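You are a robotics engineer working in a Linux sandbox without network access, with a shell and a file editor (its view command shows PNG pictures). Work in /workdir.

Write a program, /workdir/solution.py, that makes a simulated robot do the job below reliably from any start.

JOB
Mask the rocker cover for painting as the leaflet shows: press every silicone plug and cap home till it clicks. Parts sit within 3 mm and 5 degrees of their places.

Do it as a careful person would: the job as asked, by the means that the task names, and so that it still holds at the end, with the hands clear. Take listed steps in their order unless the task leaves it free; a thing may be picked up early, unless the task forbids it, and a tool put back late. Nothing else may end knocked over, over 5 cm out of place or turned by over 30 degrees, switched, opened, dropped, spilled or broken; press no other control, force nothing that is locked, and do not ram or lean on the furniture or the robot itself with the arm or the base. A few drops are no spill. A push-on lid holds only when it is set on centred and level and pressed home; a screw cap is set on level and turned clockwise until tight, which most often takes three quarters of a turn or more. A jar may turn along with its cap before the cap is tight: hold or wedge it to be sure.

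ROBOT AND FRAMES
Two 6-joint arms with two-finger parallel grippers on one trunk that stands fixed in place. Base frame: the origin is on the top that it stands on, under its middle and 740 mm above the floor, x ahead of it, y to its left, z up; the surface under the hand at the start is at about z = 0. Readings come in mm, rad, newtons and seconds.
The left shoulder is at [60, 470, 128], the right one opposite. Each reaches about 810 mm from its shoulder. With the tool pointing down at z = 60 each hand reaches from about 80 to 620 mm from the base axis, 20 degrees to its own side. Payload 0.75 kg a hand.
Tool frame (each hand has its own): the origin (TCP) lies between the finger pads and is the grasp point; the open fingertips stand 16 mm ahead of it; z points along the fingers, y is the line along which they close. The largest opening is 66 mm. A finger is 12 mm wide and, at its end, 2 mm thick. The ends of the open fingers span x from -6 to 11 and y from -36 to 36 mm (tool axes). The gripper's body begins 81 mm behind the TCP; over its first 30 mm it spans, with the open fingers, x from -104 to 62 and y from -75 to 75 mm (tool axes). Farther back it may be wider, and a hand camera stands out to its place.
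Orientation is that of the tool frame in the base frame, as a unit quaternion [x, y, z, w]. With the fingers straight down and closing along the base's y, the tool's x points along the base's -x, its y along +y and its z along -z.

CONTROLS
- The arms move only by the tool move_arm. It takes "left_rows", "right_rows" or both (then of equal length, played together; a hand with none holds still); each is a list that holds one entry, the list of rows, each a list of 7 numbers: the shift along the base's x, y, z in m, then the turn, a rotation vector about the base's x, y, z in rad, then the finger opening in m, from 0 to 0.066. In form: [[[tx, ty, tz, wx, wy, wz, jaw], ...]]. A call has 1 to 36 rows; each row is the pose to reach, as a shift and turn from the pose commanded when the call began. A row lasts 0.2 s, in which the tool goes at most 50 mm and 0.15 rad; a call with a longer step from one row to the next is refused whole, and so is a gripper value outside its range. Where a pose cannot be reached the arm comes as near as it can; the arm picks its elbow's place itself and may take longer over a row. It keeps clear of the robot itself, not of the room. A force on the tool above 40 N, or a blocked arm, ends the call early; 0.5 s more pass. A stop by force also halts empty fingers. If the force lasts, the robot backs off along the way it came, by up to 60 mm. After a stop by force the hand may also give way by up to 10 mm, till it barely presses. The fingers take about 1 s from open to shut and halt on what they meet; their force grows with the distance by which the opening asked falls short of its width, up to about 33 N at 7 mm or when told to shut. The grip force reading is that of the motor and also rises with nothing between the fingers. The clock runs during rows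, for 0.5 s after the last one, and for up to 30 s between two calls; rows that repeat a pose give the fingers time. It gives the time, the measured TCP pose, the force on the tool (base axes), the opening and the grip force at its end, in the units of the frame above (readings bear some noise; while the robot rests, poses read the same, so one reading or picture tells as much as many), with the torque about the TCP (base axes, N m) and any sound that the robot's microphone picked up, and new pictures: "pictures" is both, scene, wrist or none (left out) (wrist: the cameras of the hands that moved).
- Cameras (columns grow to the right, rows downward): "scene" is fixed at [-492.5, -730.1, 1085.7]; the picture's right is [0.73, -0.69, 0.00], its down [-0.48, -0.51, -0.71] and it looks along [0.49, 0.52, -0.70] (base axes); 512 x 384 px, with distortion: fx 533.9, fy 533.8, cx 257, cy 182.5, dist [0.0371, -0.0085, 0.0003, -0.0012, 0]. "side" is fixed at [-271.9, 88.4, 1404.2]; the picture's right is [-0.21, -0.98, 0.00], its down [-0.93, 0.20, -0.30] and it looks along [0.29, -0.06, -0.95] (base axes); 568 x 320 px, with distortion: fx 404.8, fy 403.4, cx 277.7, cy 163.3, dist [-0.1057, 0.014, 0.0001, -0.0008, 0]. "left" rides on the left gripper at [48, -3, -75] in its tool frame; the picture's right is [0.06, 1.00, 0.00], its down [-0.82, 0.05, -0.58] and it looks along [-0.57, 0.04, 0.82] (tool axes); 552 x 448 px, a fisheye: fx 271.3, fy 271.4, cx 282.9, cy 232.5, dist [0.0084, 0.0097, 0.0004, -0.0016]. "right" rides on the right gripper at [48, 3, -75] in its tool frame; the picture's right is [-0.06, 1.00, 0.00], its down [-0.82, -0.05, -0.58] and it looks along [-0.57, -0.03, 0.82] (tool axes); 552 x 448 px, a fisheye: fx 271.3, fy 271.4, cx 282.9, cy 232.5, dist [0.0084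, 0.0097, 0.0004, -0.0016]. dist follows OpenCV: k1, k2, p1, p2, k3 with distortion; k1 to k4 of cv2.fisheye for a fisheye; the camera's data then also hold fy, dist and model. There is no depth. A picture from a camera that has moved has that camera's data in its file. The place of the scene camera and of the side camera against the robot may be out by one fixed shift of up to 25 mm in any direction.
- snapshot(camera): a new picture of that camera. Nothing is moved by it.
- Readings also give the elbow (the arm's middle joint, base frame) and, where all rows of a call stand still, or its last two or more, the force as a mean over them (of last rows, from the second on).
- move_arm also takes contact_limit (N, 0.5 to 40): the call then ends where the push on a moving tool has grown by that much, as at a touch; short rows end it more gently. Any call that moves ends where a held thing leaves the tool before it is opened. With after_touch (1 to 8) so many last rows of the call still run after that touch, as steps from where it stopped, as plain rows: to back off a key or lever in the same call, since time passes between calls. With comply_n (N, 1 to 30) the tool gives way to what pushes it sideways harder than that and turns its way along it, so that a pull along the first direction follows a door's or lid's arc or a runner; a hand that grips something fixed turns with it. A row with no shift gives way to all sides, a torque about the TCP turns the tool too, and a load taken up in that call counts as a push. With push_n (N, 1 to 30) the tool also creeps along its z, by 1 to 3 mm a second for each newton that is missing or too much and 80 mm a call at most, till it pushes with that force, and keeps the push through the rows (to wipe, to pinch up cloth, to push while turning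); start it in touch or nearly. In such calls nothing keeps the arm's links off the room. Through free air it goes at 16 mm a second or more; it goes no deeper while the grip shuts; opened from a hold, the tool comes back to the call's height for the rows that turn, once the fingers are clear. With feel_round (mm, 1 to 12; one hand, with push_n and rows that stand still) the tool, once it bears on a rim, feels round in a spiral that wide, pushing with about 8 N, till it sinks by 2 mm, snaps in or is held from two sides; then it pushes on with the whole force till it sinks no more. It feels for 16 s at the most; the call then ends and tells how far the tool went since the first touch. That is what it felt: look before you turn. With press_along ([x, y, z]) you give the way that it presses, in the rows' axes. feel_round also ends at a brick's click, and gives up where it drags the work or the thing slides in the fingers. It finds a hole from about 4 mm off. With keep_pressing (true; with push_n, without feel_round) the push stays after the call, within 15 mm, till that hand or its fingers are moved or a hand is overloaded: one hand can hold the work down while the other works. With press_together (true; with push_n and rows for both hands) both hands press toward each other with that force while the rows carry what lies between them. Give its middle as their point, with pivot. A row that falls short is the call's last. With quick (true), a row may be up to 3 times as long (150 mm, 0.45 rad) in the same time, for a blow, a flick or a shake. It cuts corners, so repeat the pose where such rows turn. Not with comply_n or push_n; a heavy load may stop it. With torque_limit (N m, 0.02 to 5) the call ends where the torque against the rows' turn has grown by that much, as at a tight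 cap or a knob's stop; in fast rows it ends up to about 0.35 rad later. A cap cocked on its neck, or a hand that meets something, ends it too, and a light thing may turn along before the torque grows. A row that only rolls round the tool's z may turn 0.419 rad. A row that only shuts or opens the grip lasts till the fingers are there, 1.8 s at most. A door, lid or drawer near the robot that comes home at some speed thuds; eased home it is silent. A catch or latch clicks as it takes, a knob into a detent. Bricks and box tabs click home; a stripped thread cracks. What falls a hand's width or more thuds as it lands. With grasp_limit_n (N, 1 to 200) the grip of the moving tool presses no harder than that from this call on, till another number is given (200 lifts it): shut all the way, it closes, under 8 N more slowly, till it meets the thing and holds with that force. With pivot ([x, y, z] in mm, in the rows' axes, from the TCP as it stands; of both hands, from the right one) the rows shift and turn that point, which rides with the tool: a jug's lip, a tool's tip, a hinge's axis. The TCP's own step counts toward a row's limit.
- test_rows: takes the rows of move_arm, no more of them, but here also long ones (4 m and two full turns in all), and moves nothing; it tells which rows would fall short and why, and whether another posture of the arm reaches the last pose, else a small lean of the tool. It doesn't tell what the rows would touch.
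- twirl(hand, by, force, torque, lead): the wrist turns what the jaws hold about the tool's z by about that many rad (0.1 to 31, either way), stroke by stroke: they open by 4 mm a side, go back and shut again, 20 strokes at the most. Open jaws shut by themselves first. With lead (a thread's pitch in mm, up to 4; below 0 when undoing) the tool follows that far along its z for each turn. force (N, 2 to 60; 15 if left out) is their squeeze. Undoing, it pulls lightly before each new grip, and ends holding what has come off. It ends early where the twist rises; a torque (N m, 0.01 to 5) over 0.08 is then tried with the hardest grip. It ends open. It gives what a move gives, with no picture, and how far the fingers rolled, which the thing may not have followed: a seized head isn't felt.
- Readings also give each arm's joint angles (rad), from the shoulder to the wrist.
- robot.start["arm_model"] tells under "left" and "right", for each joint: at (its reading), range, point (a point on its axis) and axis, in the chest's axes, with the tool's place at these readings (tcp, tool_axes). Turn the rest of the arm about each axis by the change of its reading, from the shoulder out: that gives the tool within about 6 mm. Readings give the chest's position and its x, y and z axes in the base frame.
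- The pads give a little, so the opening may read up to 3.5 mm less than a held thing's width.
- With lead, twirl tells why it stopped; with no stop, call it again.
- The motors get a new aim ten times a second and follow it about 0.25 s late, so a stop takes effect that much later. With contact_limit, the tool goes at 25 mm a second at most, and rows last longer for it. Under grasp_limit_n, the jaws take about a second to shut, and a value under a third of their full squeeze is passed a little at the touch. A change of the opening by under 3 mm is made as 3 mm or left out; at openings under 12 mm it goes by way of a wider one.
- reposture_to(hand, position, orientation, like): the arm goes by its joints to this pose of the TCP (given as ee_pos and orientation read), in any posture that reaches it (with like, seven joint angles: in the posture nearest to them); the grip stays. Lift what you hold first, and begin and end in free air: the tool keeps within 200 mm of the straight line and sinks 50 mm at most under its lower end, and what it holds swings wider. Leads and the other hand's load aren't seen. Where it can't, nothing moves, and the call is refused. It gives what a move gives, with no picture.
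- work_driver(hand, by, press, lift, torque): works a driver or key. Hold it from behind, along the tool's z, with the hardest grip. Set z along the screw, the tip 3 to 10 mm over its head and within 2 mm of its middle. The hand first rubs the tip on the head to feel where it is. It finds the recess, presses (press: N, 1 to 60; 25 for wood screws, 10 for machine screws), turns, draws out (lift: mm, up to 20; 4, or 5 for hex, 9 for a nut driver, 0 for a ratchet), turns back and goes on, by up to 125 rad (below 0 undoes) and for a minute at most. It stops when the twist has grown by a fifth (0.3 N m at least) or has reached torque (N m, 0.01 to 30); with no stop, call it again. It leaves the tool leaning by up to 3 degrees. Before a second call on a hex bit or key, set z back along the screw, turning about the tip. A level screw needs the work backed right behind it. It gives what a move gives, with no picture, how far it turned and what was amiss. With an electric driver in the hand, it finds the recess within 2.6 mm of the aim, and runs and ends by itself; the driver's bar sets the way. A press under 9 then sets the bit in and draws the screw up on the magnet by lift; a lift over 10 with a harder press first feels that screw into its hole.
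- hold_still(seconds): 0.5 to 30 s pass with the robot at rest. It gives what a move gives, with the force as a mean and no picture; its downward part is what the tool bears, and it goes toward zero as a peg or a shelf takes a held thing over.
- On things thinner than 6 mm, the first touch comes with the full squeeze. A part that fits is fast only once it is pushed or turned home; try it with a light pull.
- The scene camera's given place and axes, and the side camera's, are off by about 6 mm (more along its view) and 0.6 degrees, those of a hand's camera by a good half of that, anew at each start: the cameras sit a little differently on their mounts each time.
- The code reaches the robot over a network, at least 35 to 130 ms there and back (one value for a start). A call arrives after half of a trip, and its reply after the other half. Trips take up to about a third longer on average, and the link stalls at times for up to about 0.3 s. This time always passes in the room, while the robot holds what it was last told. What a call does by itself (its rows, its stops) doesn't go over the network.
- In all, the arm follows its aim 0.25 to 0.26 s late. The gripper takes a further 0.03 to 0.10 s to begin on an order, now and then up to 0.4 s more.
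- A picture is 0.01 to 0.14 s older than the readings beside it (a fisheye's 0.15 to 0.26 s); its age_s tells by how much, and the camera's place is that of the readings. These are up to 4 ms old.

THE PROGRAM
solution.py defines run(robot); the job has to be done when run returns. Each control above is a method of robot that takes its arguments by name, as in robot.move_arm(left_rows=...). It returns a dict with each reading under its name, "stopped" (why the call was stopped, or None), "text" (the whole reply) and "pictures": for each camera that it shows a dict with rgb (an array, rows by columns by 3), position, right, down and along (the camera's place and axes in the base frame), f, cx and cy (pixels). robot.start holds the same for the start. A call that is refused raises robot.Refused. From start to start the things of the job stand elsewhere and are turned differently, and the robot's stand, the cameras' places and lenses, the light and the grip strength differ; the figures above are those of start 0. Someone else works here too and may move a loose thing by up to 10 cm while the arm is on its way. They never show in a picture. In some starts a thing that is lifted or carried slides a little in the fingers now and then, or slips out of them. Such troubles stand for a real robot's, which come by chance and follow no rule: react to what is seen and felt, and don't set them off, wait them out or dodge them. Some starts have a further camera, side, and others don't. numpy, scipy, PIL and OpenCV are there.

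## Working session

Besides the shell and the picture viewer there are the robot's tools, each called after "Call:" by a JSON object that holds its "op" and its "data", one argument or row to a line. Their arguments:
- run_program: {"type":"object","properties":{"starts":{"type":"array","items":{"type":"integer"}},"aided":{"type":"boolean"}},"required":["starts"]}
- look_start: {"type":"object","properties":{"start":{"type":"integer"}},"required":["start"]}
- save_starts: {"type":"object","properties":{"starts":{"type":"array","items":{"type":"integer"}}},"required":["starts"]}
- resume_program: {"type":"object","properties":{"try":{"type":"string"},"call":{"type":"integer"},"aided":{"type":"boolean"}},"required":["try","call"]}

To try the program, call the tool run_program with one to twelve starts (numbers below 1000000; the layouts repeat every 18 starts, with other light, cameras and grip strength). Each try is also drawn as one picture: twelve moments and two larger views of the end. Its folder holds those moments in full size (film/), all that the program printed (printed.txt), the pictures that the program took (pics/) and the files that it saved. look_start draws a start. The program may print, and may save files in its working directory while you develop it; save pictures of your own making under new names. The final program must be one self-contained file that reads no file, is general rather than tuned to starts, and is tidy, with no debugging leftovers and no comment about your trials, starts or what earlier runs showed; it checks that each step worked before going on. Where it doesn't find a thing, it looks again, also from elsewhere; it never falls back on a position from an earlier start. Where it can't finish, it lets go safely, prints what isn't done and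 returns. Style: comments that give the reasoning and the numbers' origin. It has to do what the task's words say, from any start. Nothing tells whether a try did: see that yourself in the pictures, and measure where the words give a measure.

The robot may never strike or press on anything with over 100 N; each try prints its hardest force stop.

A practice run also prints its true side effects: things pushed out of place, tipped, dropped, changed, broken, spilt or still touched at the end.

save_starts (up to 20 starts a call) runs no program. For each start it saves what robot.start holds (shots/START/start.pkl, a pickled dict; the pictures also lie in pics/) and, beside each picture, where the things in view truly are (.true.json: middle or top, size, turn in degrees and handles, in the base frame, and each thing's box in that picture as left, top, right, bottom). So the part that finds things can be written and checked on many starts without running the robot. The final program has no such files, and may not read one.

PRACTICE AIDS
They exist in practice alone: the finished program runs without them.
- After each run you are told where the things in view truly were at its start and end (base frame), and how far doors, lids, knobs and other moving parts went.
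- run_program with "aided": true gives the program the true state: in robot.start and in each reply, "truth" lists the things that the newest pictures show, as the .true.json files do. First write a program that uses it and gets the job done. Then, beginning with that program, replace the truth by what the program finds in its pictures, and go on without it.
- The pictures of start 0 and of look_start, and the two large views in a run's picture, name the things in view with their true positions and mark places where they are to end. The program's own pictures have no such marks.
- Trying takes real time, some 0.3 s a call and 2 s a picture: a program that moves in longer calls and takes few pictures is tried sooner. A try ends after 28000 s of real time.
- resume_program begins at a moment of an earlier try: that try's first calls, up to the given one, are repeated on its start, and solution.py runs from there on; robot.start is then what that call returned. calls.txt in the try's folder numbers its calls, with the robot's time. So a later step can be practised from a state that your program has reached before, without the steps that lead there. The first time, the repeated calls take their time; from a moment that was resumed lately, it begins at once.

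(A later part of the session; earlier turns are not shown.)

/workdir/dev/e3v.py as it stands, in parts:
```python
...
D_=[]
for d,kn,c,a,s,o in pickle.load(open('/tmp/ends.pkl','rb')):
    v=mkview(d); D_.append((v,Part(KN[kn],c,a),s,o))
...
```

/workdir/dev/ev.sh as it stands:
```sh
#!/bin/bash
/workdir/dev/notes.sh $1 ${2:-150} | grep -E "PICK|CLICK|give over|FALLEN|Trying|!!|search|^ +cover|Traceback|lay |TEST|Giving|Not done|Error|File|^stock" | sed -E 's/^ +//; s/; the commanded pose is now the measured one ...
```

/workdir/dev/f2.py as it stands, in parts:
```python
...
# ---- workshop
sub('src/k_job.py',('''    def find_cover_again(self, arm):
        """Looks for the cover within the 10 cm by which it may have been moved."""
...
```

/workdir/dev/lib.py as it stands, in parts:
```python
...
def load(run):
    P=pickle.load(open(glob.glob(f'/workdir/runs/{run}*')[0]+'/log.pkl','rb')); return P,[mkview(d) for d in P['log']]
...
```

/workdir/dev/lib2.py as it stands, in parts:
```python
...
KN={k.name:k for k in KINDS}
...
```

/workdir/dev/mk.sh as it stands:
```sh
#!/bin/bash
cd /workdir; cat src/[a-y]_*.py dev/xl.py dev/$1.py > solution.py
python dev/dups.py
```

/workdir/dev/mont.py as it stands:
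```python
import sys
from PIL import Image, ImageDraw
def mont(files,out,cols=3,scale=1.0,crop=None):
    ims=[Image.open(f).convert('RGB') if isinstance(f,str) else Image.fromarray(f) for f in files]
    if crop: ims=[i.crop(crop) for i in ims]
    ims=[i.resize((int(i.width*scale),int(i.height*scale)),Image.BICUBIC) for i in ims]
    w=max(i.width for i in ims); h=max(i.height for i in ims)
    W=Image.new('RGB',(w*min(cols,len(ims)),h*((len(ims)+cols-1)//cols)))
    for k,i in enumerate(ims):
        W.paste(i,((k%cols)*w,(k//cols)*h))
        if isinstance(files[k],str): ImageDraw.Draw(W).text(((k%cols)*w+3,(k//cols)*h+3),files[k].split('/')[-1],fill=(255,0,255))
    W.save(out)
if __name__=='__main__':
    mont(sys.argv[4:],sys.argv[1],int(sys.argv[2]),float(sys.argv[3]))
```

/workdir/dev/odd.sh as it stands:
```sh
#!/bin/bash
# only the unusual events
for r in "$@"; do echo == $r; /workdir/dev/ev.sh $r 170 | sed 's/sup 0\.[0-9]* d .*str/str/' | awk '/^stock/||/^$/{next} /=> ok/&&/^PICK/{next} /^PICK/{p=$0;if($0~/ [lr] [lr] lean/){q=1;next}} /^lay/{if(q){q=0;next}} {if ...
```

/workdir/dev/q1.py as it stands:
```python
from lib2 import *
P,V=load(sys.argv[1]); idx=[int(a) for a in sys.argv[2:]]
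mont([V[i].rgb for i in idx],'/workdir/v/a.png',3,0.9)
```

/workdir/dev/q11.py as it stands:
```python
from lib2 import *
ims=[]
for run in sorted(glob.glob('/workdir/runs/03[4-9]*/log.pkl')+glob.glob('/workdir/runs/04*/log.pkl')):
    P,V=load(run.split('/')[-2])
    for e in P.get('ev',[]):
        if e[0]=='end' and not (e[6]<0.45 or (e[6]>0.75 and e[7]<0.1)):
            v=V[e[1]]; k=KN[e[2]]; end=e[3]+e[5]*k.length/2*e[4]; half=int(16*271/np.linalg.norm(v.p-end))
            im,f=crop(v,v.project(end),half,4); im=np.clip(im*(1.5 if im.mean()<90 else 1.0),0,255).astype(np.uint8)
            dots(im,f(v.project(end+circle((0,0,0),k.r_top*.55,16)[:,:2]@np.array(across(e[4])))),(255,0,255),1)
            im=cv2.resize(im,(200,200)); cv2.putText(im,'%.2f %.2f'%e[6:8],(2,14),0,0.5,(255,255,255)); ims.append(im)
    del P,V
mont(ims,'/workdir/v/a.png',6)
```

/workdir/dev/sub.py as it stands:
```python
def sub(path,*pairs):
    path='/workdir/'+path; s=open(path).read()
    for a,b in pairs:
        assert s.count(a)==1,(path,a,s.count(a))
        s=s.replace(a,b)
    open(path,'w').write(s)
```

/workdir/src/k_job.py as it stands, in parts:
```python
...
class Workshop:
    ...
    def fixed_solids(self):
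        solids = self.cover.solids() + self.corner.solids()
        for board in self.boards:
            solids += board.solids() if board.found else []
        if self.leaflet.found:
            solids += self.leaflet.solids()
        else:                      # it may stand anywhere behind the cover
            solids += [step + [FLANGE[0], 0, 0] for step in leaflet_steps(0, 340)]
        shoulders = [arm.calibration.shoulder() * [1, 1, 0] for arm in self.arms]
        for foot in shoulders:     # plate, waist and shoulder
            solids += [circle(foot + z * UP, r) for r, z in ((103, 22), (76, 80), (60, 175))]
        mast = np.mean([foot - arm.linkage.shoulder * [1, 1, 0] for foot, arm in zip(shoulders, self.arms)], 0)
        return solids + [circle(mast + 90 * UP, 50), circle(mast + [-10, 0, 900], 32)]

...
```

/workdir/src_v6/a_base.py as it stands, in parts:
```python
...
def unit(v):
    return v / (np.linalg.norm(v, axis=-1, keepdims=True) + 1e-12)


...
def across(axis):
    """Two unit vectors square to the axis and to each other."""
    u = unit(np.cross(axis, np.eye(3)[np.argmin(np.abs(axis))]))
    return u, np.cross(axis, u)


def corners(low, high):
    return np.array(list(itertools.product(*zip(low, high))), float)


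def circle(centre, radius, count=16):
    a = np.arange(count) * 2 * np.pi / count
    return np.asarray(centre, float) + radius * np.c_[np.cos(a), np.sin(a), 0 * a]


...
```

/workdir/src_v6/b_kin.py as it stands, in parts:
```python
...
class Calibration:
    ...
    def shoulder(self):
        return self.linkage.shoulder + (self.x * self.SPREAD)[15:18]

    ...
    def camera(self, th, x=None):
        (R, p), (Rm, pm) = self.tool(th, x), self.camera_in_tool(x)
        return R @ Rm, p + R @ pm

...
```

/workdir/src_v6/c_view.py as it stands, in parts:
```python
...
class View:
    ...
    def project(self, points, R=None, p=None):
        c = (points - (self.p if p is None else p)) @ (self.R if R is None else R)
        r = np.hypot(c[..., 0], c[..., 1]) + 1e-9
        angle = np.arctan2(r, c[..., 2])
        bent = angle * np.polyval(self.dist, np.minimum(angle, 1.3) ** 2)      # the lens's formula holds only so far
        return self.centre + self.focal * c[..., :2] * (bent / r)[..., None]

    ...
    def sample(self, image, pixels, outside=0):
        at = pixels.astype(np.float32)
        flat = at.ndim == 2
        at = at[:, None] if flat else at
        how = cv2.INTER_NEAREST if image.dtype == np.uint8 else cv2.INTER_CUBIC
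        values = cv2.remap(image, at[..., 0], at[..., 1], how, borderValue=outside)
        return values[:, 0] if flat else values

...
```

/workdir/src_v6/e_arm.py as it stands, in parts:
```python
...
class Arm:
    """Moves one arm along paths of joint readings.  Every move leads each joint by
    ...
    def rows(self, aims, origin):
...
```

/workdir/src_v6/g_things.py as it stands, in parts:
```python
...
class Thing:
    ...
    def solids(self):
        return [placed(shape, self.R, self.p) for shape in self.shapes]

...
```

```bash
cd /workdir; grep "PICK\|boards\|jaw\|lay " runs/045_start113/notes.txt | tail -42 | cut -c1-150; awk '/t415 /,/TAMP/' runs/045_start119/notes.txt | cut -c1-190 | grep -v "miss\|boards" | head -30
```

```text
  boards 15/27 0/0 -1/4
PICK blu t697 v78 cost 0.4 [27.6, 415.2, 5.8] az0.14 -> (-48, 40) l - lean -40 sup 0.86 d [0.2, -0.5, -0.7] str 0
  boards 8/15 0/0 0/0
    jaw 13.2 24.4
PICK ora t778 v87 cost 0.9 [-20.3, -310.9, 21.2] az0.00 -> (48, -130) r - lean -40 sup 0.89 d [-0.9, -0.4, 0.1] str 0
  boards 0/0 11/22 0/0
    jaw 15.7 23.2
PICK ora t856 v100 cost 3.1 [-85.5, -228.5, 21.2] az0.00 -> (48, -85) r r lean -20 sup 0.86 d [0.2, -0.5, 0.4] str 0
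  boards 0/0 9/20 4/12
    jaw 15.3 27.2
    lay right 0.1 0.49 [ 148.49 -422.73    9.17] [ 0.67 -0.75  0.  ]
  boards -4/11 13/35 0/0
PICK ora t913 v104 cost 0.4 [147.6, -421.7, 9.2] az0.00 -> (48, -85) r - lean -40 sup 0.91 d [-0.0, -0.0, -1.1] str 0
  boards 0/0 9/14 1/3
    jaw 15.3 27.2
PICK gre t999 v119 cost 1.9 [-28.6, -221.8, 17.9] az-0.00 -> (50, 122) r - lean -35 sup 0.90 d [-0.0, -0.5, 0.5] str 0
  boards 0/0 13/23 6/11
    jaw 10.6 20.8
PICK gre t1061 v126 cost 3.3 [38.7, -265.3, 17.9] az0.00 -> (48, 45) r r lean 10 sup 0.89 d [0.2, -0.5, -0.0] str 0
  boards 0/0 9/15 2/7
    jaw 10.6 20.8
    lay right 0.03 0.88 [  54.17 -422.04    5.95] [ 0.31 -0.95  0.  ]
  boards 0/0 9/25 -1/4
PICK gre t1116 v130 cost 0.8 [55.2, -422.5, 5.9] az0.00 -> (48, 45) r - lean -40 sup 0.89 d [0.2, 0.6, 0.1] str 0
  boards 0/0 11/18 1/1
    jaw 10.6 20.8
PICK gre t1180 v137 cost 3.4 [88.4, -293.1, 5.9] az0.00 -> (4, 134) r r lean -5 sup 0.84 d [0.9, -0.2, 0.1] str 0
  boards 0/0 9/14 1/1
    jaw 10.4 20.8
    lay right 0.04 1.39 [  29.65 -396.68    5.95] [ 0.5  -0.87  0.  ]
  boards 0/0 14/30 -1/6
PICK gre t1232 v141 cost 1.0 [29.3, -396.9, 5.9] az0.00 -> (48, -35) r - lean -40 sup 0.88 d [-0.2, 0.7, -0.2] str 0
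  boards 0/0 13/22 2/6
    jaw 10.5 20.8
PICK gre t1297 v148 cost 4.5 [7.7, -249.6, 17.9] az0.00 -> (4, 134) r r lean -20 sup 0.89 d [-0.7, -0.3, 0.9] str 0
  boards 0/0 11/18 1/4
    jaw 22.0 32.4
    lay right 0.01 1.37 [ 128.15 -428.56    5.95] [-0.93  0.38  0.  ]
  boards 0/0 10/18 0/0
PICK gre t1356 v152 cost 1.4 [127.6, -429.8, 5.9] az0.00 -> (4, 134) r - lean -45 sup 0.86 d [0.7, -0.7, -0.5] str 0
  boards 0/0 3/5 0/0
    jaw 10.6 20.8
PICK blu t415 v57 cost 0.1 [97.6, 323.9, 13.3] az0.74 -> (-48, -40) l - lean -20 sup 0.76 d [0.5, -1.0, -0.4] str 0
    jaw 13.3 24.4
    over left 0.0 1.69 [ 21.8 256. ] 1.35
  held v58 [(104, 153), (157, 241)] sup [0.52 0.5 ] tip [-0.9, 2.9, 51.0] tilt [-0.1, -2.7] chg [-0.4, 0.1, -0.6] [-0.1, -0.2]
  held v60 [(92, 160), (157, 241)] sup [0.36 0.17] tip [-0.3, -0.1, 11.9] tilt [0.0, 0.2] chg [0.0, -0.1, -0.6] [-0.1, 0.1]
Trying again: the blue thread plug and its place are not to be seen together.
    cover [0. 2. 0.] 0.01 [14.63 67.  ]
    over left 0.0 1.56 [ 22.03 264.  ] 1.4
  held v65 [(121, 159), (171, 268)] sup [0.6  0.76] tip [0.5, 1.0, 68.8] tilt [0.2, -0.7] chg [0.3, 1.5, -0.9] [0.3, -0.7]
  held v67 [(92, 164), (174, 260)] sup [0.47 0.57] tip [-0.4, 0.6, 14.8] tilt [0.3, -0.2] chg [-0.6, 0.2, 0.7] [0.1, 0.5]
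      F -1 [0.2, -0.3, 2.5] [-3.6, 8.0, -3.8] 13.7  
      F 0 [0.6, -1.5, 1.3] [1.8, -3.5, 11.0] 13.7  
      F [6.0, 0.0, 0.0, -0.9, 2.2] [0.0, -0.5, 0.6] [4.2, -10.7, 17.4] 13.7  
      F [10.0, 0.0, 0.0, -0.9, 3.0] [0.7, 0.1, 1.4] [0.7, -5.4, 19.2] 13.7  
      F [13.0, 0.0, 0.0, -1.9, 2.7] [-0.6, 3.6, -6.2] [0.8, -4.5, 17.2] 12.5  
    NOCLICK blue thread plug [-48. -40.]
    left 0.0
    tamp [0.64 0.18] [-48.26 -39.76  60.35] [-0.  0.  1.]
      F 0 [-0.2, 0.5, 1.9] [1.3, 1.5, 8.1] 0.0  
      F [3.0, 0.6, 0.2, 0.3, -0.8] [1.5, -0.3, 1.3] [-1.4, 0.0, 13.2] 0.0  
      F [3.0, 0.6, 0.2, -1.0, -0.0] [-0.8, 0.0, 1.3] [-1.0, -3.5, 10.3] 0.0  
      F [7.0, 0.6, 0.2, 1.1, 0.2] [-0.5, -0.7, 0.6] [-3.5, -4.3, 16.7] 0.0  
      F [10.0, 0.6, 0.2, 2.9, 1.5] [-0.2, -0.9, 0.6] [-5.3, -2.6, 24.5] 0.0  SNAP
    TAMP CLICK blue thread plug [-48. -40.] 1.0 [-0.81  0.42  0.15]
```

View /workdir/runs/045_start113/film.png

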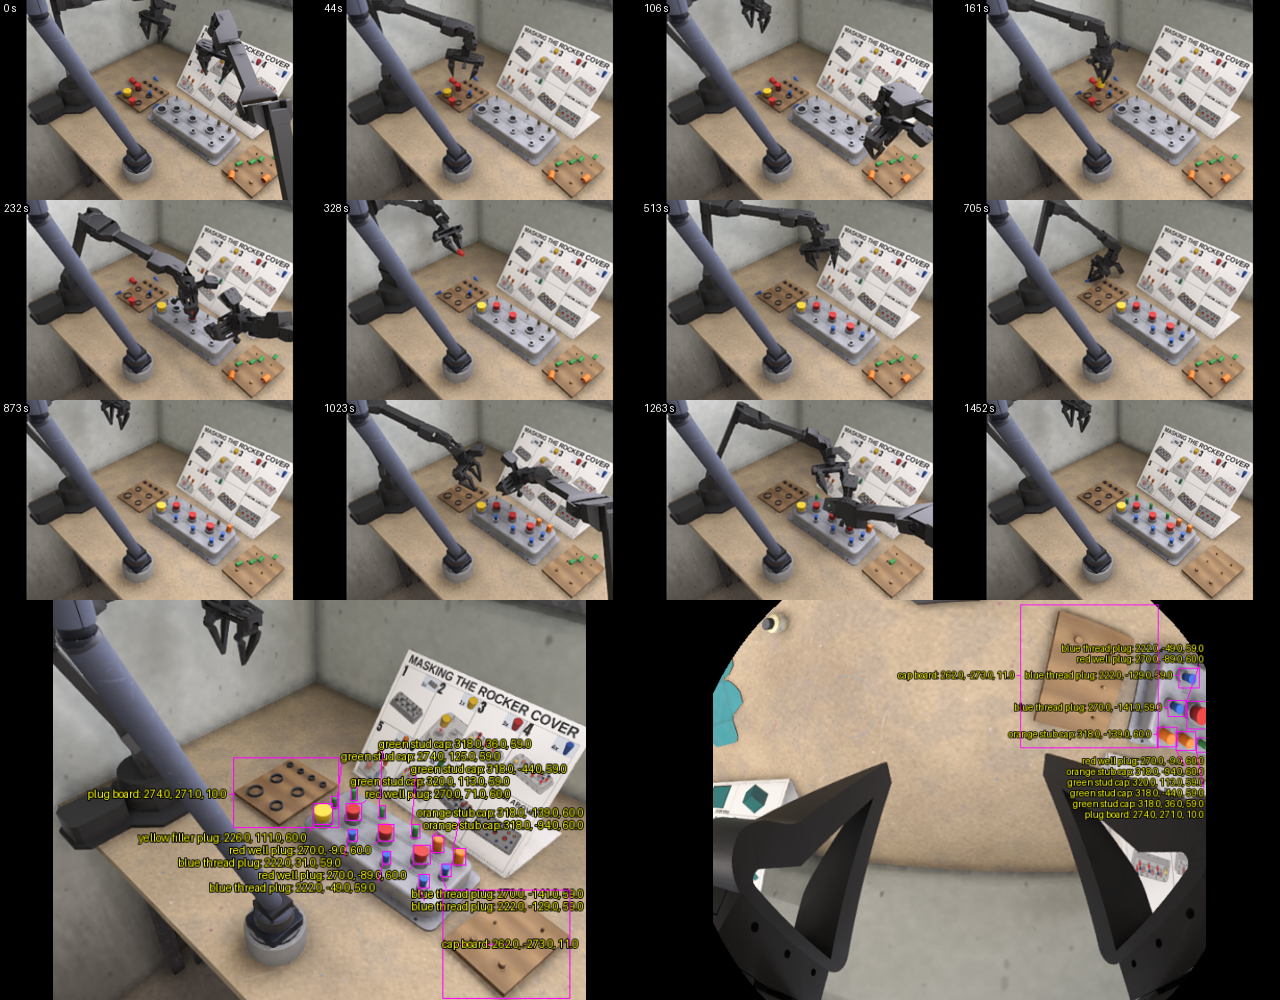

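```bash
cd /workdir/dev; cat > q12.py <<'EOF'
from lib2 import *
ims=[]
for run in sys.argv[1:]:
    P,V=load(run); A=Arm(types.SimpleNamespace(start=P['start']),'right'); A.calibration.__dict__.update({k:v for k,v in P['cal']['right'].items() if k!='linkage'})
    # top-down mosaic of the bench from the right arm's pictures
    xs,ys=np.meshgrid(np.arange(450,-350,-2.5),np.arange(-100,-1000,-2.5),indexing='ij'); pts=np.stack([xs,ys,0*xs],-1)
    out=np.zeros(xs.shape+(3,),np.uint8); best=np.zeros(xs.shape)
    for i,v in enumerate(V):
        if v.side!='right': continue
        v.R,v.p=A.calibration.camera(v.th); px=v.project(pts); r=v.p-pts; w=r[...,2]/np.linalg.norm(r,axis=-1)**2
        ok=(v.sample(cv2.dilate(v.hidden,np.ones((9,9),np.uint8)),px,1)==0)&(w>best); out[ok]=v.sample(v.rgb,px)[ok]; best[ok]=w[ok]
    f=lambda x,y:(int((-100-y)/2.5),int((450-x)/2.5))
    cv2.rectangle(out,f(260,-100),f(-190,-430),(255,0,255),1); sh=A.calibration.shoulder(); cv2.circle(out,f(*sh[:2]),40,(0,255,255),1)
    cv2.putText(out,run[-3:],(2,14),0,0.5,(255,255,255)); ims.append(out); del P,V
mont(ims,'/workdir/v/a.png',4)
EOF
python q12.py 045_start113 045_start115 045_start116 045_start119 044_start118 044_start124 044_start112 040_start90
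```

```text
(no output)
```

View /workdir/v/a.png

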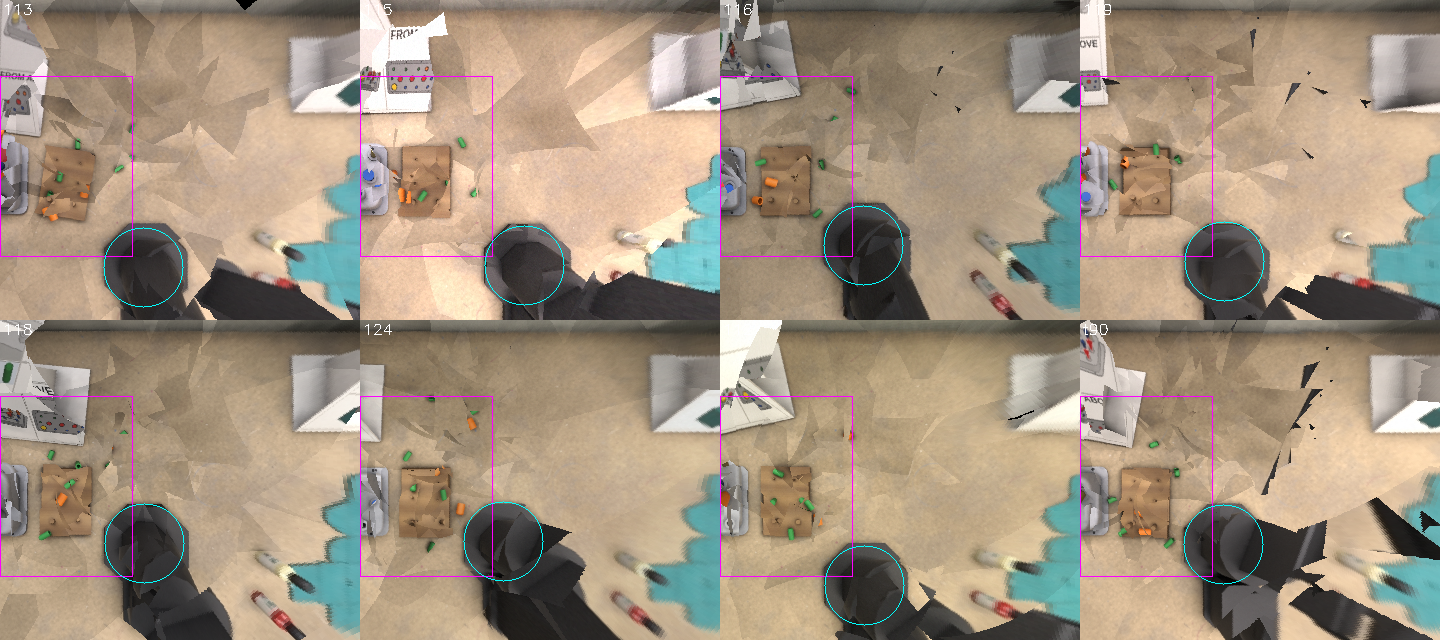

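```bash
cd /workdir/dev; python - <<'EOF'
from sub import sub
sub('src/k_job.py',
('''        shoulders = [arm.calibration.shoulder() * [1, 1, 0] for arm in self.arms]
''','''        solids.append(corners((-600, -900, 0), (600, -690, 200)))      # the bench's far end, with bottles and a box
        shoulders = [arm.calibration.shoulder() * [1, 1, 0] for arm in self.arms]
'''))
EOF
cd ..; dev/mk.sh e17
```

```text
(no output)
```

Call:
{"op": "run_program", "data": {
  "starts": [120,121,122,123]
}}

```text
start 120: the program ran to its end; ended at 1797 s after 835 calls; force stops 0; side effects: none; picture: runs/046_start120/film.png
truly, at the start (base frame, mm): yellow filler plug middle [166.0, 308.0, 28.0], turned -90.0 degrees; red well plug middle [332.0, 234.0, 12.0], turned 110.0 degrees; red well plug middle [208.0, 285.0, 28.0], turned -179.0 degrees; red well plug middle [227.0, 208.0, 28.0], turned -52.0 degrees; blue thread plug middle [299.0, 291.0, 18.0], turned -123.0 degrees; blue thread plug middle [321.0, 254.0, 14.0], turned -19.0 degrees; blue thread plug middle [186.0, 257.0, 18.0], turned 52.0 degrees; blue thread plug middle [276.0, 187.0, 13.0], turned -104.0 degrees; orange stub cap middle [156.0, -283.0, 21.0], turned -145.0 degrees; orange stub cap middle [219.0, -258.0, 21.0], turned -169.0 degrees; green stud cap middle [261.0, -342.0, 6.0], turned -84.0 degrees; green stud cap middle [163.0, -335.0, 18.0], turned 72.0 degrees; green stud cap middle [283.0, -300.0, 18.0], turned 69.0 degrees; green stud cap middle [312.0, -252.0, 6.0], turned -9.0 degrees; masking leaflet middle [469.0, -41.0, 133.0], turned -92.0 degrees; rocker cover middle [220.0, -10.0, 34.0], turned -90.0 degrees
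truly, at the end (base frame, mm): yellow filler plug middle [176.0, 110.0, 60.0], turned -47.0 degrees; red well plug middle [220.0, -90.0, 60.0], turned -4.0 degrees; red well plug middle [220.0, 70.0, 60.0], turned -55.0 degrees; red well plug middle [220.0, -10.0, 60.0], turned -91.0 degrees; blue thread plug middle [220.0, -142.0, 59.0], turned 57.0 degrees; blue thread plug middle [172.0, -50.0, 59.0], turned -173.0 degrees; blue thread plug middle [172.0, 30.0, 59.0], turned -16.0 degrees; blue thread plug middle [172.0, -130.0, 59.0], turned 25.0 degrees; orange stub cap middle [268.0, -95.0, 60.0], turned 38.0 degrees; orange stub cap middle [268.0, -140.0, 60.0], turned -61.0 degrees; green stud cap middle [268.0, -45.0, 59.0], turned -95.0 degrees; green stud cap middle [270.0, 112.0, 59.0], turned 130.0 degrees; green stud cap middle [268.0, 35.0, 59.0], turned -53.0 degrees; green stud cap middle [224.0, 124.0, 59.0], turned 172.0 degrees; plug board middle [221.0, 269.0, 10.0], turned -90.0 degrees; cap board middle [214.0, -272.0, 11.0], turned -87.0 degrees
14 926

start 121: the program did not end by itself; ended at 1553 s after 679 calls; force stops 0; side effects: none; picture: runs/046_start121/film.png
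truly, at the start (base frame, mm): yellow filler plug middle [266.0, 358.0, 28.0], turned -90.0 degrees; red well plug middle [349.0, 334.0, 28.0], turned -15.0 degrees; red well plug middle [299.0, 228.0, 14.0], turned -120.0 degrees; red well plug middle [412.0, 364.0, 28.0], turned 26.0 degrees; blue thread plug middle [318.0, 422.0, 6.0], turned -54.0 degrees; blue thread plug middle [275.0, 406.0, 6.0], turned 123.0 degrees; blue thread plug middle [224.0, 381.0, 6.0], turned 159.0 degrees; blue thread plug middle [362.0, 231.0, 6.0], turned -61.0 degrees; orange stub cap middle [418.0, -192.0, 9.0], turned -2.0 degrees; orange stub cap middle [259.0, -259.0, 21.0], turned 93.0 degrees; green stud cap middle [441.0, -272.0, 6.0], turned 80.0 degrees; green stud cap middle [376.0, -207.0, 18.0], turned 43.0 degrees; green stud cap middle [335.0, -293.0, 6.0], turned -107.0 degrees; green stud cap middle [272.0, -152.0, 6.0], turned 104.0 degrees; rocker cover middle [320.0, 40.0, 34.0], turned -90.0 degrees; plug board middle [324.0, 320.0, 10.0], turned -90.0 degrees
truly, at the end (base frame, mm): yellow filler plug middle [276.0, 161.0, 60.0], turned 16.0 degrees; red well plug middle [319.0, 41.0, 60.0], turned 35.0 degrees; red well plug middle [319.0, -39.0, 60.0], turned -52.0 degrees; red well plug middle [319.0, 121.0, 60.0], turned -20.0 degrees; blue thread plug middle [318.0, -91.0, 59.0], turned 161.0 degrees; blue thread plug middle [270.0, -79.0, 59.0], turned 66.0 degrees; blue thread plug middle [271.0, 1.0, 59.0], turned 131.0 degrees; blue thread plug middle [271.0, 81.0, 59.0], turned -62.0 degrees; orange stub cap middle [367.0, -45.0, 60.0], turned -158.0 degrees; orange stub cap middle [366.0, -90.0, 60.0], turned 176.0 degrees; green stud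 cap middle [367.0, 5.0, 59.0], turned 1.0 degrees; green stud cap middle [367.0, 85.0, 59.0], turned -160.0 degrees; green stud cap middle [370.0, 162.0, 59.0], turned -39.0 degrees; green stud cap middle [272.0, -152.0, 6.0], turned 104.0 degrees; cap board middle [323.0, -239.0, 11.0], turned -86.0 degrees; rocker cover middle [319.0, 41.0, 34.0], turned -90.0 degrees

start 122: the program ran to its end; ended at 1992 s after 878 calls; force stops 0; side effects: none; picture: runs/046_start122/film.png
truly, at the start (base frame, mm): yellow filler plug middle [206.0, 275.0, 28.0], turned 85.0 degrees; red well plug middle [358.0, 237.0, 28.0], turned 107.0 degrees; red well plug middle [309.0, 299.0, 28.0], turned 86.0 degrees; red well plug middle [289.0, 211.0, 28.0], turned -145.0 degrees; blue thread plug middle [379.0, 355.0, 6.0], turned 53.0 degrees; blue thread plug middle [327.0, 359.0, 6.0], turned 76.0 degrees; blue thread plug middle [259.0, 262.0, 18.0], turned -64.0 degrees; blue thread plug middle [196.0, 361.0, 6.0], turned 103.0 degrees; orange stub cap middle [184.0, -323.0, 21.0], turned -32.0 degrees; orange stub cap middle [245.0, -293.0, 21.0], turned 18.0 degrees; green stud cap middle [329.0, -291.0, 18.0], turned 91.0 degrees; green stud cap middle [335.0, -322.0, 18.0], turned 132.0 degrees; green stud cap middle [205.0, -204.0, 6.0], turned 91.0 degrees; green stud cap middle [189.0, -243.0, 18.0], turned 129.0 degrees; rocker cover middle [270.0, -10.0, 34.0], turned -90.0 degrees; plug board middle [274.0, 270.0, 10.0], turned -90.0 degrees
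truly, at the end (base frame, mm): yellow filler plug middle [227.0, 109.0, 60.0], turned -142.0 degrees; red well plug middle [272.0, -10.0, 60.0], turned 157.0 degrees; red well plug middle [273.0, -90.0, 60.0], turned 104.0 degrees; red well plug middle [272.0, 70.0, 60.0], turned 161.0 degrees; blue thread plug middle [274.0, -142.0, 59.0], turned 111.0 degrees; blue thread plug middle [225.0, -51.0, 59.0], turned -172.0 degrees; blue thread plug middle [225.0, -131.0, 59.0], turned 89.0 degrees; blue thread plug middle [224.0, 29.0, 59.0], turned 149.0 degrees; orange stub cap middle [322.0, -140.0, 60.0], turned -130.0 degrees; orange stub cap middle [321.0, -95.0, 60.0], turned -54.0 degrees; green stud cap middle [321.0, -45.0, 59.0], turned -152.0 degrees; green stud cap middle [321.0, 112.0, 59.0], turned -74.0 degrees; green stud cap middle [320.0, 35.0, 59.0], turned 61.0 degrees; green stud cap middle [275.0, 124.0, 59.0], turned -59.0 degrees; plug board middle [274.0, 270.0, 10.0], turned -90.0 degrees; cap board middle [254.0, -284.0, 11.0], turned -97.0 degrees
14 995

start 123: the program ran to its end; ended at 1983 s after 923 calls; force stops 0; side effects: none; picture: runs/046_start123/film.png
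truly, at the start (base frame, mm): yellow filler plug middle [153.0, 341.0, 16.0], turned 80.0 degrees; red well plug middle [292.0, 186.0, 12.0], turned 18.0 degrees; red well plug middle [278.0, 320.0, 28.0], turned -91.0 degrees; red well plug middle [192.0, 272.0, 28.0], turned 0.0 degrees; blue thread plug middle [372.0, 255.0, 6.0], turned 133.0 degrees; blue thread plug middle [374.0, 333.0, 6.0], turned 9.0 degrees; blue thread plug middle [243.0, 195.0, 15.0], turned -82.0 degrees; blue thread plug middle [364.0, 199.0, 6.0], turned -79.0 degrees; orange stub cap middle [287.0, -203.0, 15.0], turned 91.0 degrees; orange stub cap middle [187.0, -258.0, 21.0], turned -172.0 degrees; green stud cap middle [340.0, -282.0, 18.0], turned -82.0 degrees; green stud cap middle [285.0, -356.0, 6.0], turned -43.0 degrees; green stud cap middle [371.0, -222.0, 6.0], turned 3.0 degrees; green stud cap middle [306.0, -244.0, 18.0], turned -125.0 degrees; rocker cover middle [270.0, -10.0, 34.0], turned -90.0 degrees; plug board middle [272.0, 282.0, 10.0], turned -91.0 degrees
truly, at the end (base frame, mm): yellow filler plug middle [226.0, 110.0, 60.0], turned 125.0 degrees; red well plug middle [269.0, -91.0, 60.0], turned 48.0 degrees; red well plug middle [270.0, 69.0, 60.0], turned 14.0 degrees; red well plug middle [269.0, -11.0, 60.0], turned -116.0 degrees; blue thread plug middle [221.0, -50.0, 59.0], turned 62.0 degrees; blue thread plug middle [222.0, 30.0, 59.0], turned -21.0 degrees; blue thread plug middle [268.0, -143.0, 59.0], turned -98.0 degrees; blue thread plug middle [221.0, -130.0, 59.0], turned -4.0 degrees; orange stub cap middle [317.0, -141.0, 60.0], turned -124.0 degrees; orange stub cap middle [317.0, -96.0, 60.0], turned 171.0 degrees; green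 stud cap middle [317.0, -46.0, 59.0], turned -26.0 degrees; green stud cap middle [320.0, 111.0, 59.0], turned 44.0 degrees; green stud cap middle [274.0, 123.0, 59.0], turned 127.0 degrees; green stud cap middle [318.0, 34.0, 59.0], turned -74.0 degrees; plug board middle [271.0, 283.0, 10.0], turned -91.0 degrees; cap board middle [269.0, -275.0, 11.0], turned -90.0 degrees
14 981
```

```bash
cd /workdir; ls -la runs/046_start121 | head; tail -5 runs/046_start121/printed.txt; tail -22 runs/046_start121/notes.txt | cut -c1-170; tail -3 runs/046_start121/calls.txt | cut -c1-200; dev/odd.sh 046_start120 046_start121 046_start122 046_start123; free -m; dmesg 2>/dev/null | tail -5
```

```text
total 1724
drwxr-xr-x  4 agent agent    4096 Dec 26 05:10 .
drwxr-xr-x 83 agent agent    4096 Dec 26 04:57 ..
-rw-r--r--  1 agent agent   14383 Jan  1  1970 calls.txt
drwxr-xr-x  2 agent agent    4096 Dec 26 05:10 film
-rw-r--r--  1 agent agent 1563785 Jan  1  1970 film.png
-rw-r--r--  1 agent agent   19616 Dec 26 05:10 notes.txt
drwxr-xr-x  2 agent agent   16384 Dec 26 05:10 pics
-rw-r--r--  1 agent agent       0 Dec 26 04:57 printed.txt
-rw-r--r--  1 agent agent  127222 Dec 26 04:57 solution.py
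  boards 0/0 12/21 0/0
      miss [0.6, 0.3, 1.4] 0.2
      miss [0.2, 0.0, -0.8] 0.1
    jaw 11.2 16.8
    over right 1.12 2.63 [45.05 64.  ] 0.99
  held v161 [(34, 56), (97, 138)] sup [0.73 0.44] tip [0.7, -2.4, 44.1] tilt [1.0, 1.0] chg [0.9, -1.4, 1.3] [0.3, -0.2]
      miss [-2.4, 0.9, -2.5] 0.3
      miss [0.4, -1.0, -2.9] 0.4
      miss [1.0, 0.2, 2.6] 0.3
      miss [-0.6, -0.1, 0.3] 0.3
  held v163 [(32, 57), (96, 127)] sup [0.72 0.81] tip [-0.1, 0.3, 20.8] tilt [1.5, 0.6] chg [-0.8, 0.1, 0.5] [0.4, -0.3]
      F -1 [-2.1, -1.0, 3.9] [-3.8, -9.5, -3.7] 12.0  
      F 0 [-0.8, 0.4, 2.3] [-10.6, -20.4, 5.9] 11.2  
      F [6.0, 0.0, 0.0, 1.2, -0.6] [-0.5, 0.1, 0.7] [-5.6, -7.9, 13.9] 11.2  SNAP
    CLICK green stud cap [ 50. 122.]
    left 1.0
    make room [ -49.02 -192.33    5.95] [  1.2  -19.96  -0.  ] 0.0 0.0
      miss [1.0, -0.1, -0.3] 0.2
      miss [-0.7, 0.3, 0.2] 0.3
    cover board [   2.2  -278.96    0.  ] 0.07 [36.11 84.  ]
  boards 0/0 65/108 -0/8
  boards 0/0 61/113 10/29
677 1546.8 s move_arm
678 1549.7 s move_arm
679 1553.4 s move_arm
== 046_start120
PICK blu t478 v59 cost 0.5 [56.5,197.3,11.9] az0.74 -> (0,-132) l - lean 0 str 312
give over
PICK blu t654 v76 cost 4.7 [99.6,263.1,13.2] az-0.47 -> (-48,-40) l l lean -45 str 247
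give over
give over
PICK gre t1439 v155 cost 0.7 [207.1,-385.6,5.9] az0.00 -> (48,-35) r - lean -40 str 0
cover follows [ 3.1 -1.8  0. ] -0.0 => ok
== 046_start121
PICK blu t446 v54 cost 0.4 [-1.6,382.2,5.8] az0.14 -> (0,-132) l - lean -40 str 0
cover follows [1.82 2.98 0.  ] -0.0 => ok
PICK blu t577 v63 cost 0.4 [148.3,408.4,5.8] az0.14 -> (-48,40) l - lean -35 str 0
cover follows [-1.39  2.32  0.  ] 0.0
NOCLICK blue [-48.  40.]
TAMP CLICK blue [-48.  40.] 1.0 [ 1.57  1.38 -0.03]
PICK ora t1086 v111 cost 0.4 [19.3,-390.7,9.2] az0.00 -> (48,-85) r - lean -40 str 0
cover follows [ 0.33 -0.49  0.  ] -0.0 => ok
give over
give over
give over
give over
cover board [   2.2  -278.96    0.  ] 0.07 [36.11 84.  ]
== 046_start122
PICK blu t424 v51 cost 0.5 [-10.6,272.1,17.8] az0.14 -> (-48,-120) l - lean -40 str 0
NOCLICK blue [ -48. -120.]
TAMP CLICK blue [ -48. -120.] 1.0 [ 1.34 -0.09  0.44]
PICK blu t602 v66 cost 0.6 [201.7,402.6,5.8] az0.14 -> (0,-132) l - lean -40 str 0
NOCLICK blue [   0. -132.]
TAMP CLICK blue [   0. -132.] 1.0 [ 1.37 -0.29  0.  ]
PICK blu t940 v98 cost 0.4 [158.4,351.8,5.8] az0.14 -> (-48,40) l - lean -40 str 0
cover follows [2.13 2.58 0.  ] -0.0 => ok
PICK ora t1026 v105 cost 0.5 [-24.8,-283.2,21.2] az0.00 -> (48,-85) r - lean -40 str 0
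cover follows [ 0.47 -0.8   0.  ] -0.0
NOCLICK orange [ 48. -85.]
TAMP CLICK orange [ 48. -85.] 1.0 [ 4.16 -0.7  -0.28]
PICK ora t1135 v114 cost 1.0 [-85.5,-313.2,21.2] az0.00 -> (48,-130) r - lean -45 str 0
give over
PICK ora t1219 v123 cost 1.4 [170.3,-419.7,9.2] az0.00 -> (48,-130) r - lean -40 str 0
cover follows [ 3.05 -1.51  0.  ] 0.01 => ok
give over
give over
give over
== 046_start123
PICK blu t843 v91 cost 0.4 [187.4,340.7,5.8] az0.14 -> (-48,-40) l - lean -40 str 0
cover follows [-0.87  4.34  0.  ] 0.0 => ok
PICK blu t959 v100 cost 0.4 [209.0,274.1,5.8] az0.14 -> (-48,40) l - lean -40 str 0
NOCLICK blue [-48.  40.]
TAMP CLICK blue [-48.  40.] 1.0 [-0.01 -3.02  1.11]
PICK ora t1094 v113 cost 0.1 [16.3,-194.3,14.9] az0.57 -> (48,-130) r - lean -35 str 0
cover follows [ 0.18 -0.23  0.  ] -0.0
NOCLICK orange [  48. -130.]
TAMP CLICK orange [  48. -130.] 1.0 [-0.92  0.93  1.06]
PICK gre t1407 v149 cost 2.2 [14.7,-346.4,5.9] az0.00 -> (50,122) r - lean -35 str 0
give over
               total        used        free      shared  buff/cache   available
Mem:            3984         368        3116          13         735        3616
Swap:              0           0           0
```

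```bash
cd /workdir; for r in 046_start120 046_start121 046_start122 046_start123 045_start119; do echo == $r; grep -B3 "give over" runs/$r/notes.txt | grep -v "boards\|^--" | cut -c1-140; done
```

```text
== 046_start120
  costs [[3.6, 3.6, 3.4, 3.4], [4.9, 4.3, 3.3, 3.2], [0.5, 0.5, 0.3, 0.3], [2.7, 2.2, 1.3, 1.2]]
PICK blu t478 v59 cost 0.5 [56.5, 197.3, 11.9] az0.74 -> (0, -132) l - lean 0 sup 0.00 d [0.0, 0.0, 0.0] str 312
    give over
  costs [[4.9, 4.7], [5.3, 5.0]]
PICK blu t654 v76 cost 4.7 [99.6, 263.1, 13.2] az-0.47 -> (-48, -40) l l lean -45 sup 0.00 d [0.0, -0.0, 0.0] str 247
    give over
      F [6.0, 0.0, 0.0, -0.9, -1.2] [-0.3, -0.0, 0.3] [-4.4, -2.3, 11.0] 17.0  SNAP
    CLICK orange stub cap [ 48. -85.]
    left 1.0
    give over
== 046_start121
    left 1.0
  end gre v122 sup 0.84 sign 1 facing 0.86 dark 1.04 uneven 0.04
  end gre v123 sup 0.83 sign 1 facing 0.65 dark 1.06 uneven 0.21
    give over
  end gre v128 sup 0.65 sign -1 facing 0.77 dark 0.22 uneven 0.61
  end gre v129 sup 0.88 sign -1 facing 0.87 dark 1.05 uneven 0.30
    give over
  end gre v134 sup 0.77 sign 1 facing 0.51 dark 0.81 uneven 0.17
    give over
  end gre v139 sup 0.79 sign -1 facing 0.83 dark 1.01 uneven 0.24
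    give over
== 046_start122
  costs [[1.0]]
PICK ora t1135 v114 cost 1.0 [-85.5, -313.2, 21.2] az0.00 -> (48, -130) r - lean -45 sup 0.83 d [3.9, 5.7, 0.4] str 0
    give over
    left 1.0
  end gre v130 sup 0.63 sign 1 facing 0.83 dark 0.98 uneven 0.03
  end gre v131 sup 0.75 sign 1 facing 0.71 dark 1.31 uneven 0.47
    give over
  end gre v136 sup 0.88 sign -1 facing 0.79 dark 0.55 uneven 0.38
  end gre v137 sup 0.66 sign -1 facing 0.80 dark 0.78 uneven 0.54
    give over
  end gre v142 sup 0.54 sign -1 facing 0.88 dark 1.09 uneven 0.47
    give over
== 046_start123
      miss [-0.2, -0.4, -0.4] 0.8
      miss [-0.6, -0.7, 0.5] 0.5
    jaw 0.0 16.8
    give over
== 045_start119
  end gre v141 sup 0.89 sign -1 facing 0.69 dark 0.68 uneven 0.21
  end gre v142 sup 0.84 sign -1 facing 0.86 dark 0.22 uneven 0.62
  end gre v143 sup 0.81 sign 1 facing 0.81 dark 0.88 uneven 0.13
    give over
      miss [0.5, -0.3, 0.5] 0.3
      miss [-0.7, 0.3, -0.3] 0.1
    jaw 0.0 20.8
    give over
```

```bash
cd /workdir/dev; sed -i "s#sorted(glob.glob('/workdir/runs/03\[4-9\]\*/log.pkl')+glob.glob('/workdir/runs/04\*/log.pkl'))#sorted(glob.glob('/workdir/runs/'+sys.argv[1]+'*/log.pkl'))#" q11.py; python q11.py '04[56]'; cp ../v/a.png ../v/b.png; python q1.py 046_start120 59 60 61 76 77 78
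```

```text
(no output)
```

View /workdir/v/b.png

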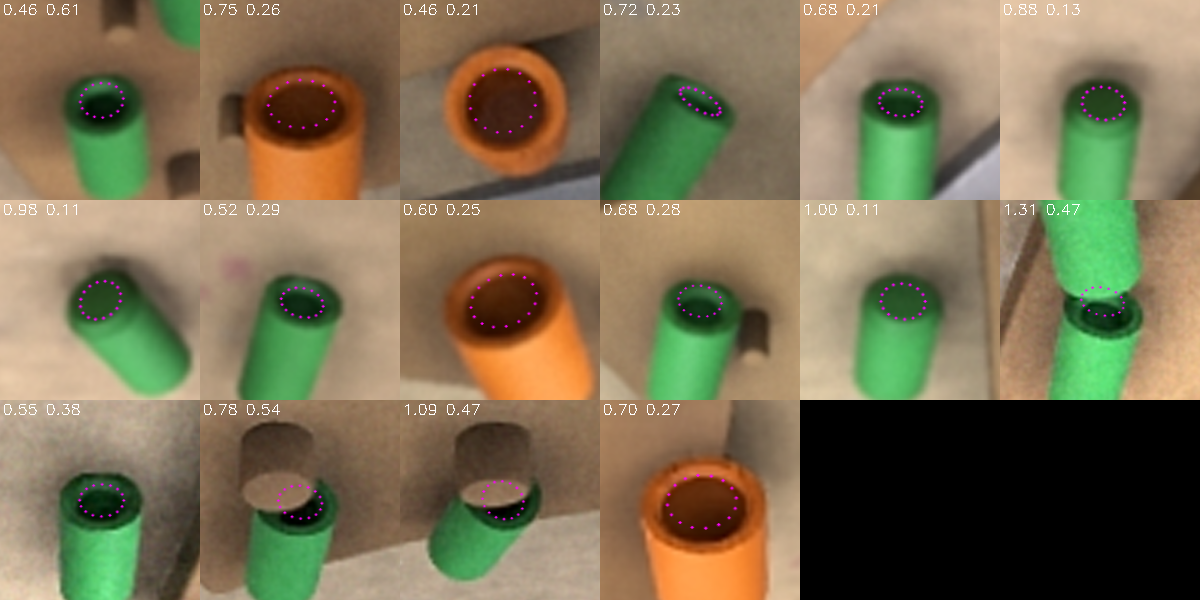

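View /workdir/v/a.png

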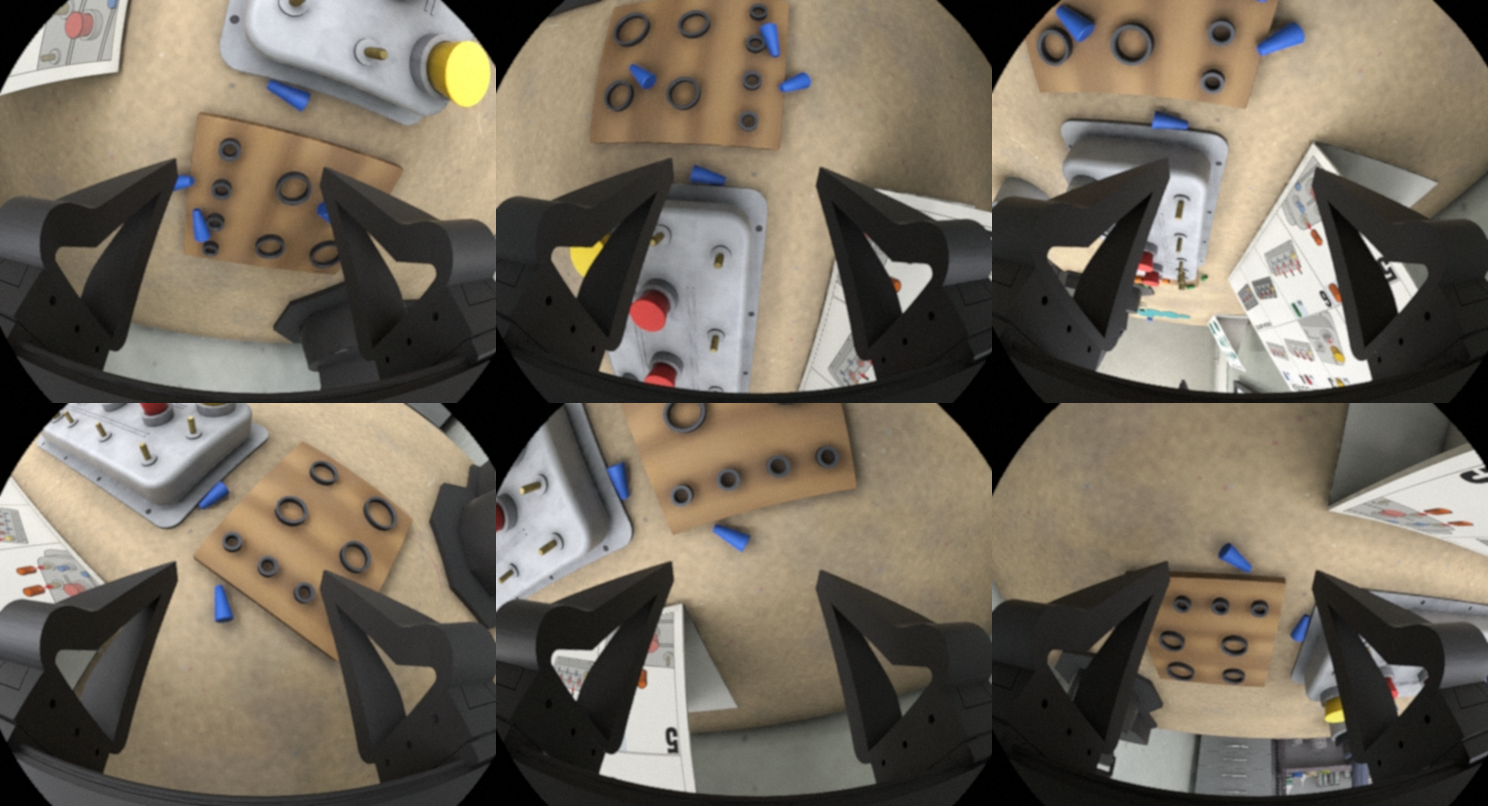

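```bash
cd /workdir/dev; cat > q13.py <<'EOF'
from lib2 import *
data=[]
for run in sorted(glob.glob('/workdir/runs/03[4-9]*/log.pkl')+glob.glob('/workdir/runs/04*/log.pkl')):
    P,V=load(run.split('/')[-2])
    for e in P.get('ev',[]):
        if e[0]=='end':
            v=V[e[1]]; k=KN[e[2]]; end=e[3]+e[5]*k.length/2*e[4]
            g=np.linspace(-1.4,1.4,57); u,w=across(e[4]); pts=end+k.r_top*(g[:,None,None]*u+g[None,:,None]*w)
            im=cv2.GaussianBlur((v.rgb*v.gains).astype(np.float32),(0,0),0.7)
            data.append((k.name[:3],v.sample(im,v.project(pts)),e[6],e[7],abs(e[4]@unit(v.p-e[3]))))
    del P,V
pickle.dump(data,open('ends.pkl','wb')); print(len(data))
EOF
python q13.py; cat > q14.py <<'EOF'
from lib2 import *
from scipy.ndimage import map_coordinates
data=pickle.load(open('ends.pkl','rb')); rows=[]
for name,im,d,u,f in data:
    r=5.9 if name=='gre' else 9.1; ch=im[...,1 if name=='gre' else 0]
    ring=circle((0,0,0),1,16)[:,:2]; rad=np.array([0.15,0.35,0.5,0.62,0.72,0.82,0.92])
    offs=np.stack(np.meshgrid(*[np.linspace(-1.2,1.2,5)/r]*2),-1).reshape(-1,2)
    q=(offs[:,None,None]+rad[:,None,None]*ring+1.4)*20
    val=map_coordinates(ch,[q[...,0],q[...,1]],order=1)
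    dark=np.percentile(val[:,:2],25,axis=(1,2))/np.percentile(val[:,3:6].max(1),25,axis=1)
    un=val[:,:3].std((1,2))/val[:,:3].mean((1,2))
    rows.append((dark.min(),un.min(),d,u,name,im,f))
rows.sort(key=lambda r:r[0]); ims=[]
for dm,um,d,u,name,im,f in rows:
    if 0.33<dm<0.9 or um>0.06 and dm>=0.9:
        im=cv2.resize(np.clip(im*(140/im[14:43,14:43].max()*1.5),0,255).astype(np.uint8),(110,110)); cv2.putText(im,'%.2f %.2f'%(dm,um),(2,12),0,0.45,(255,255,255)); ims.append(im)
print(len(rows),len(ims)); mont(ims,'/workdir/v/a.png',11)
EOF
python q14.py
```

```text
95
95 34
```

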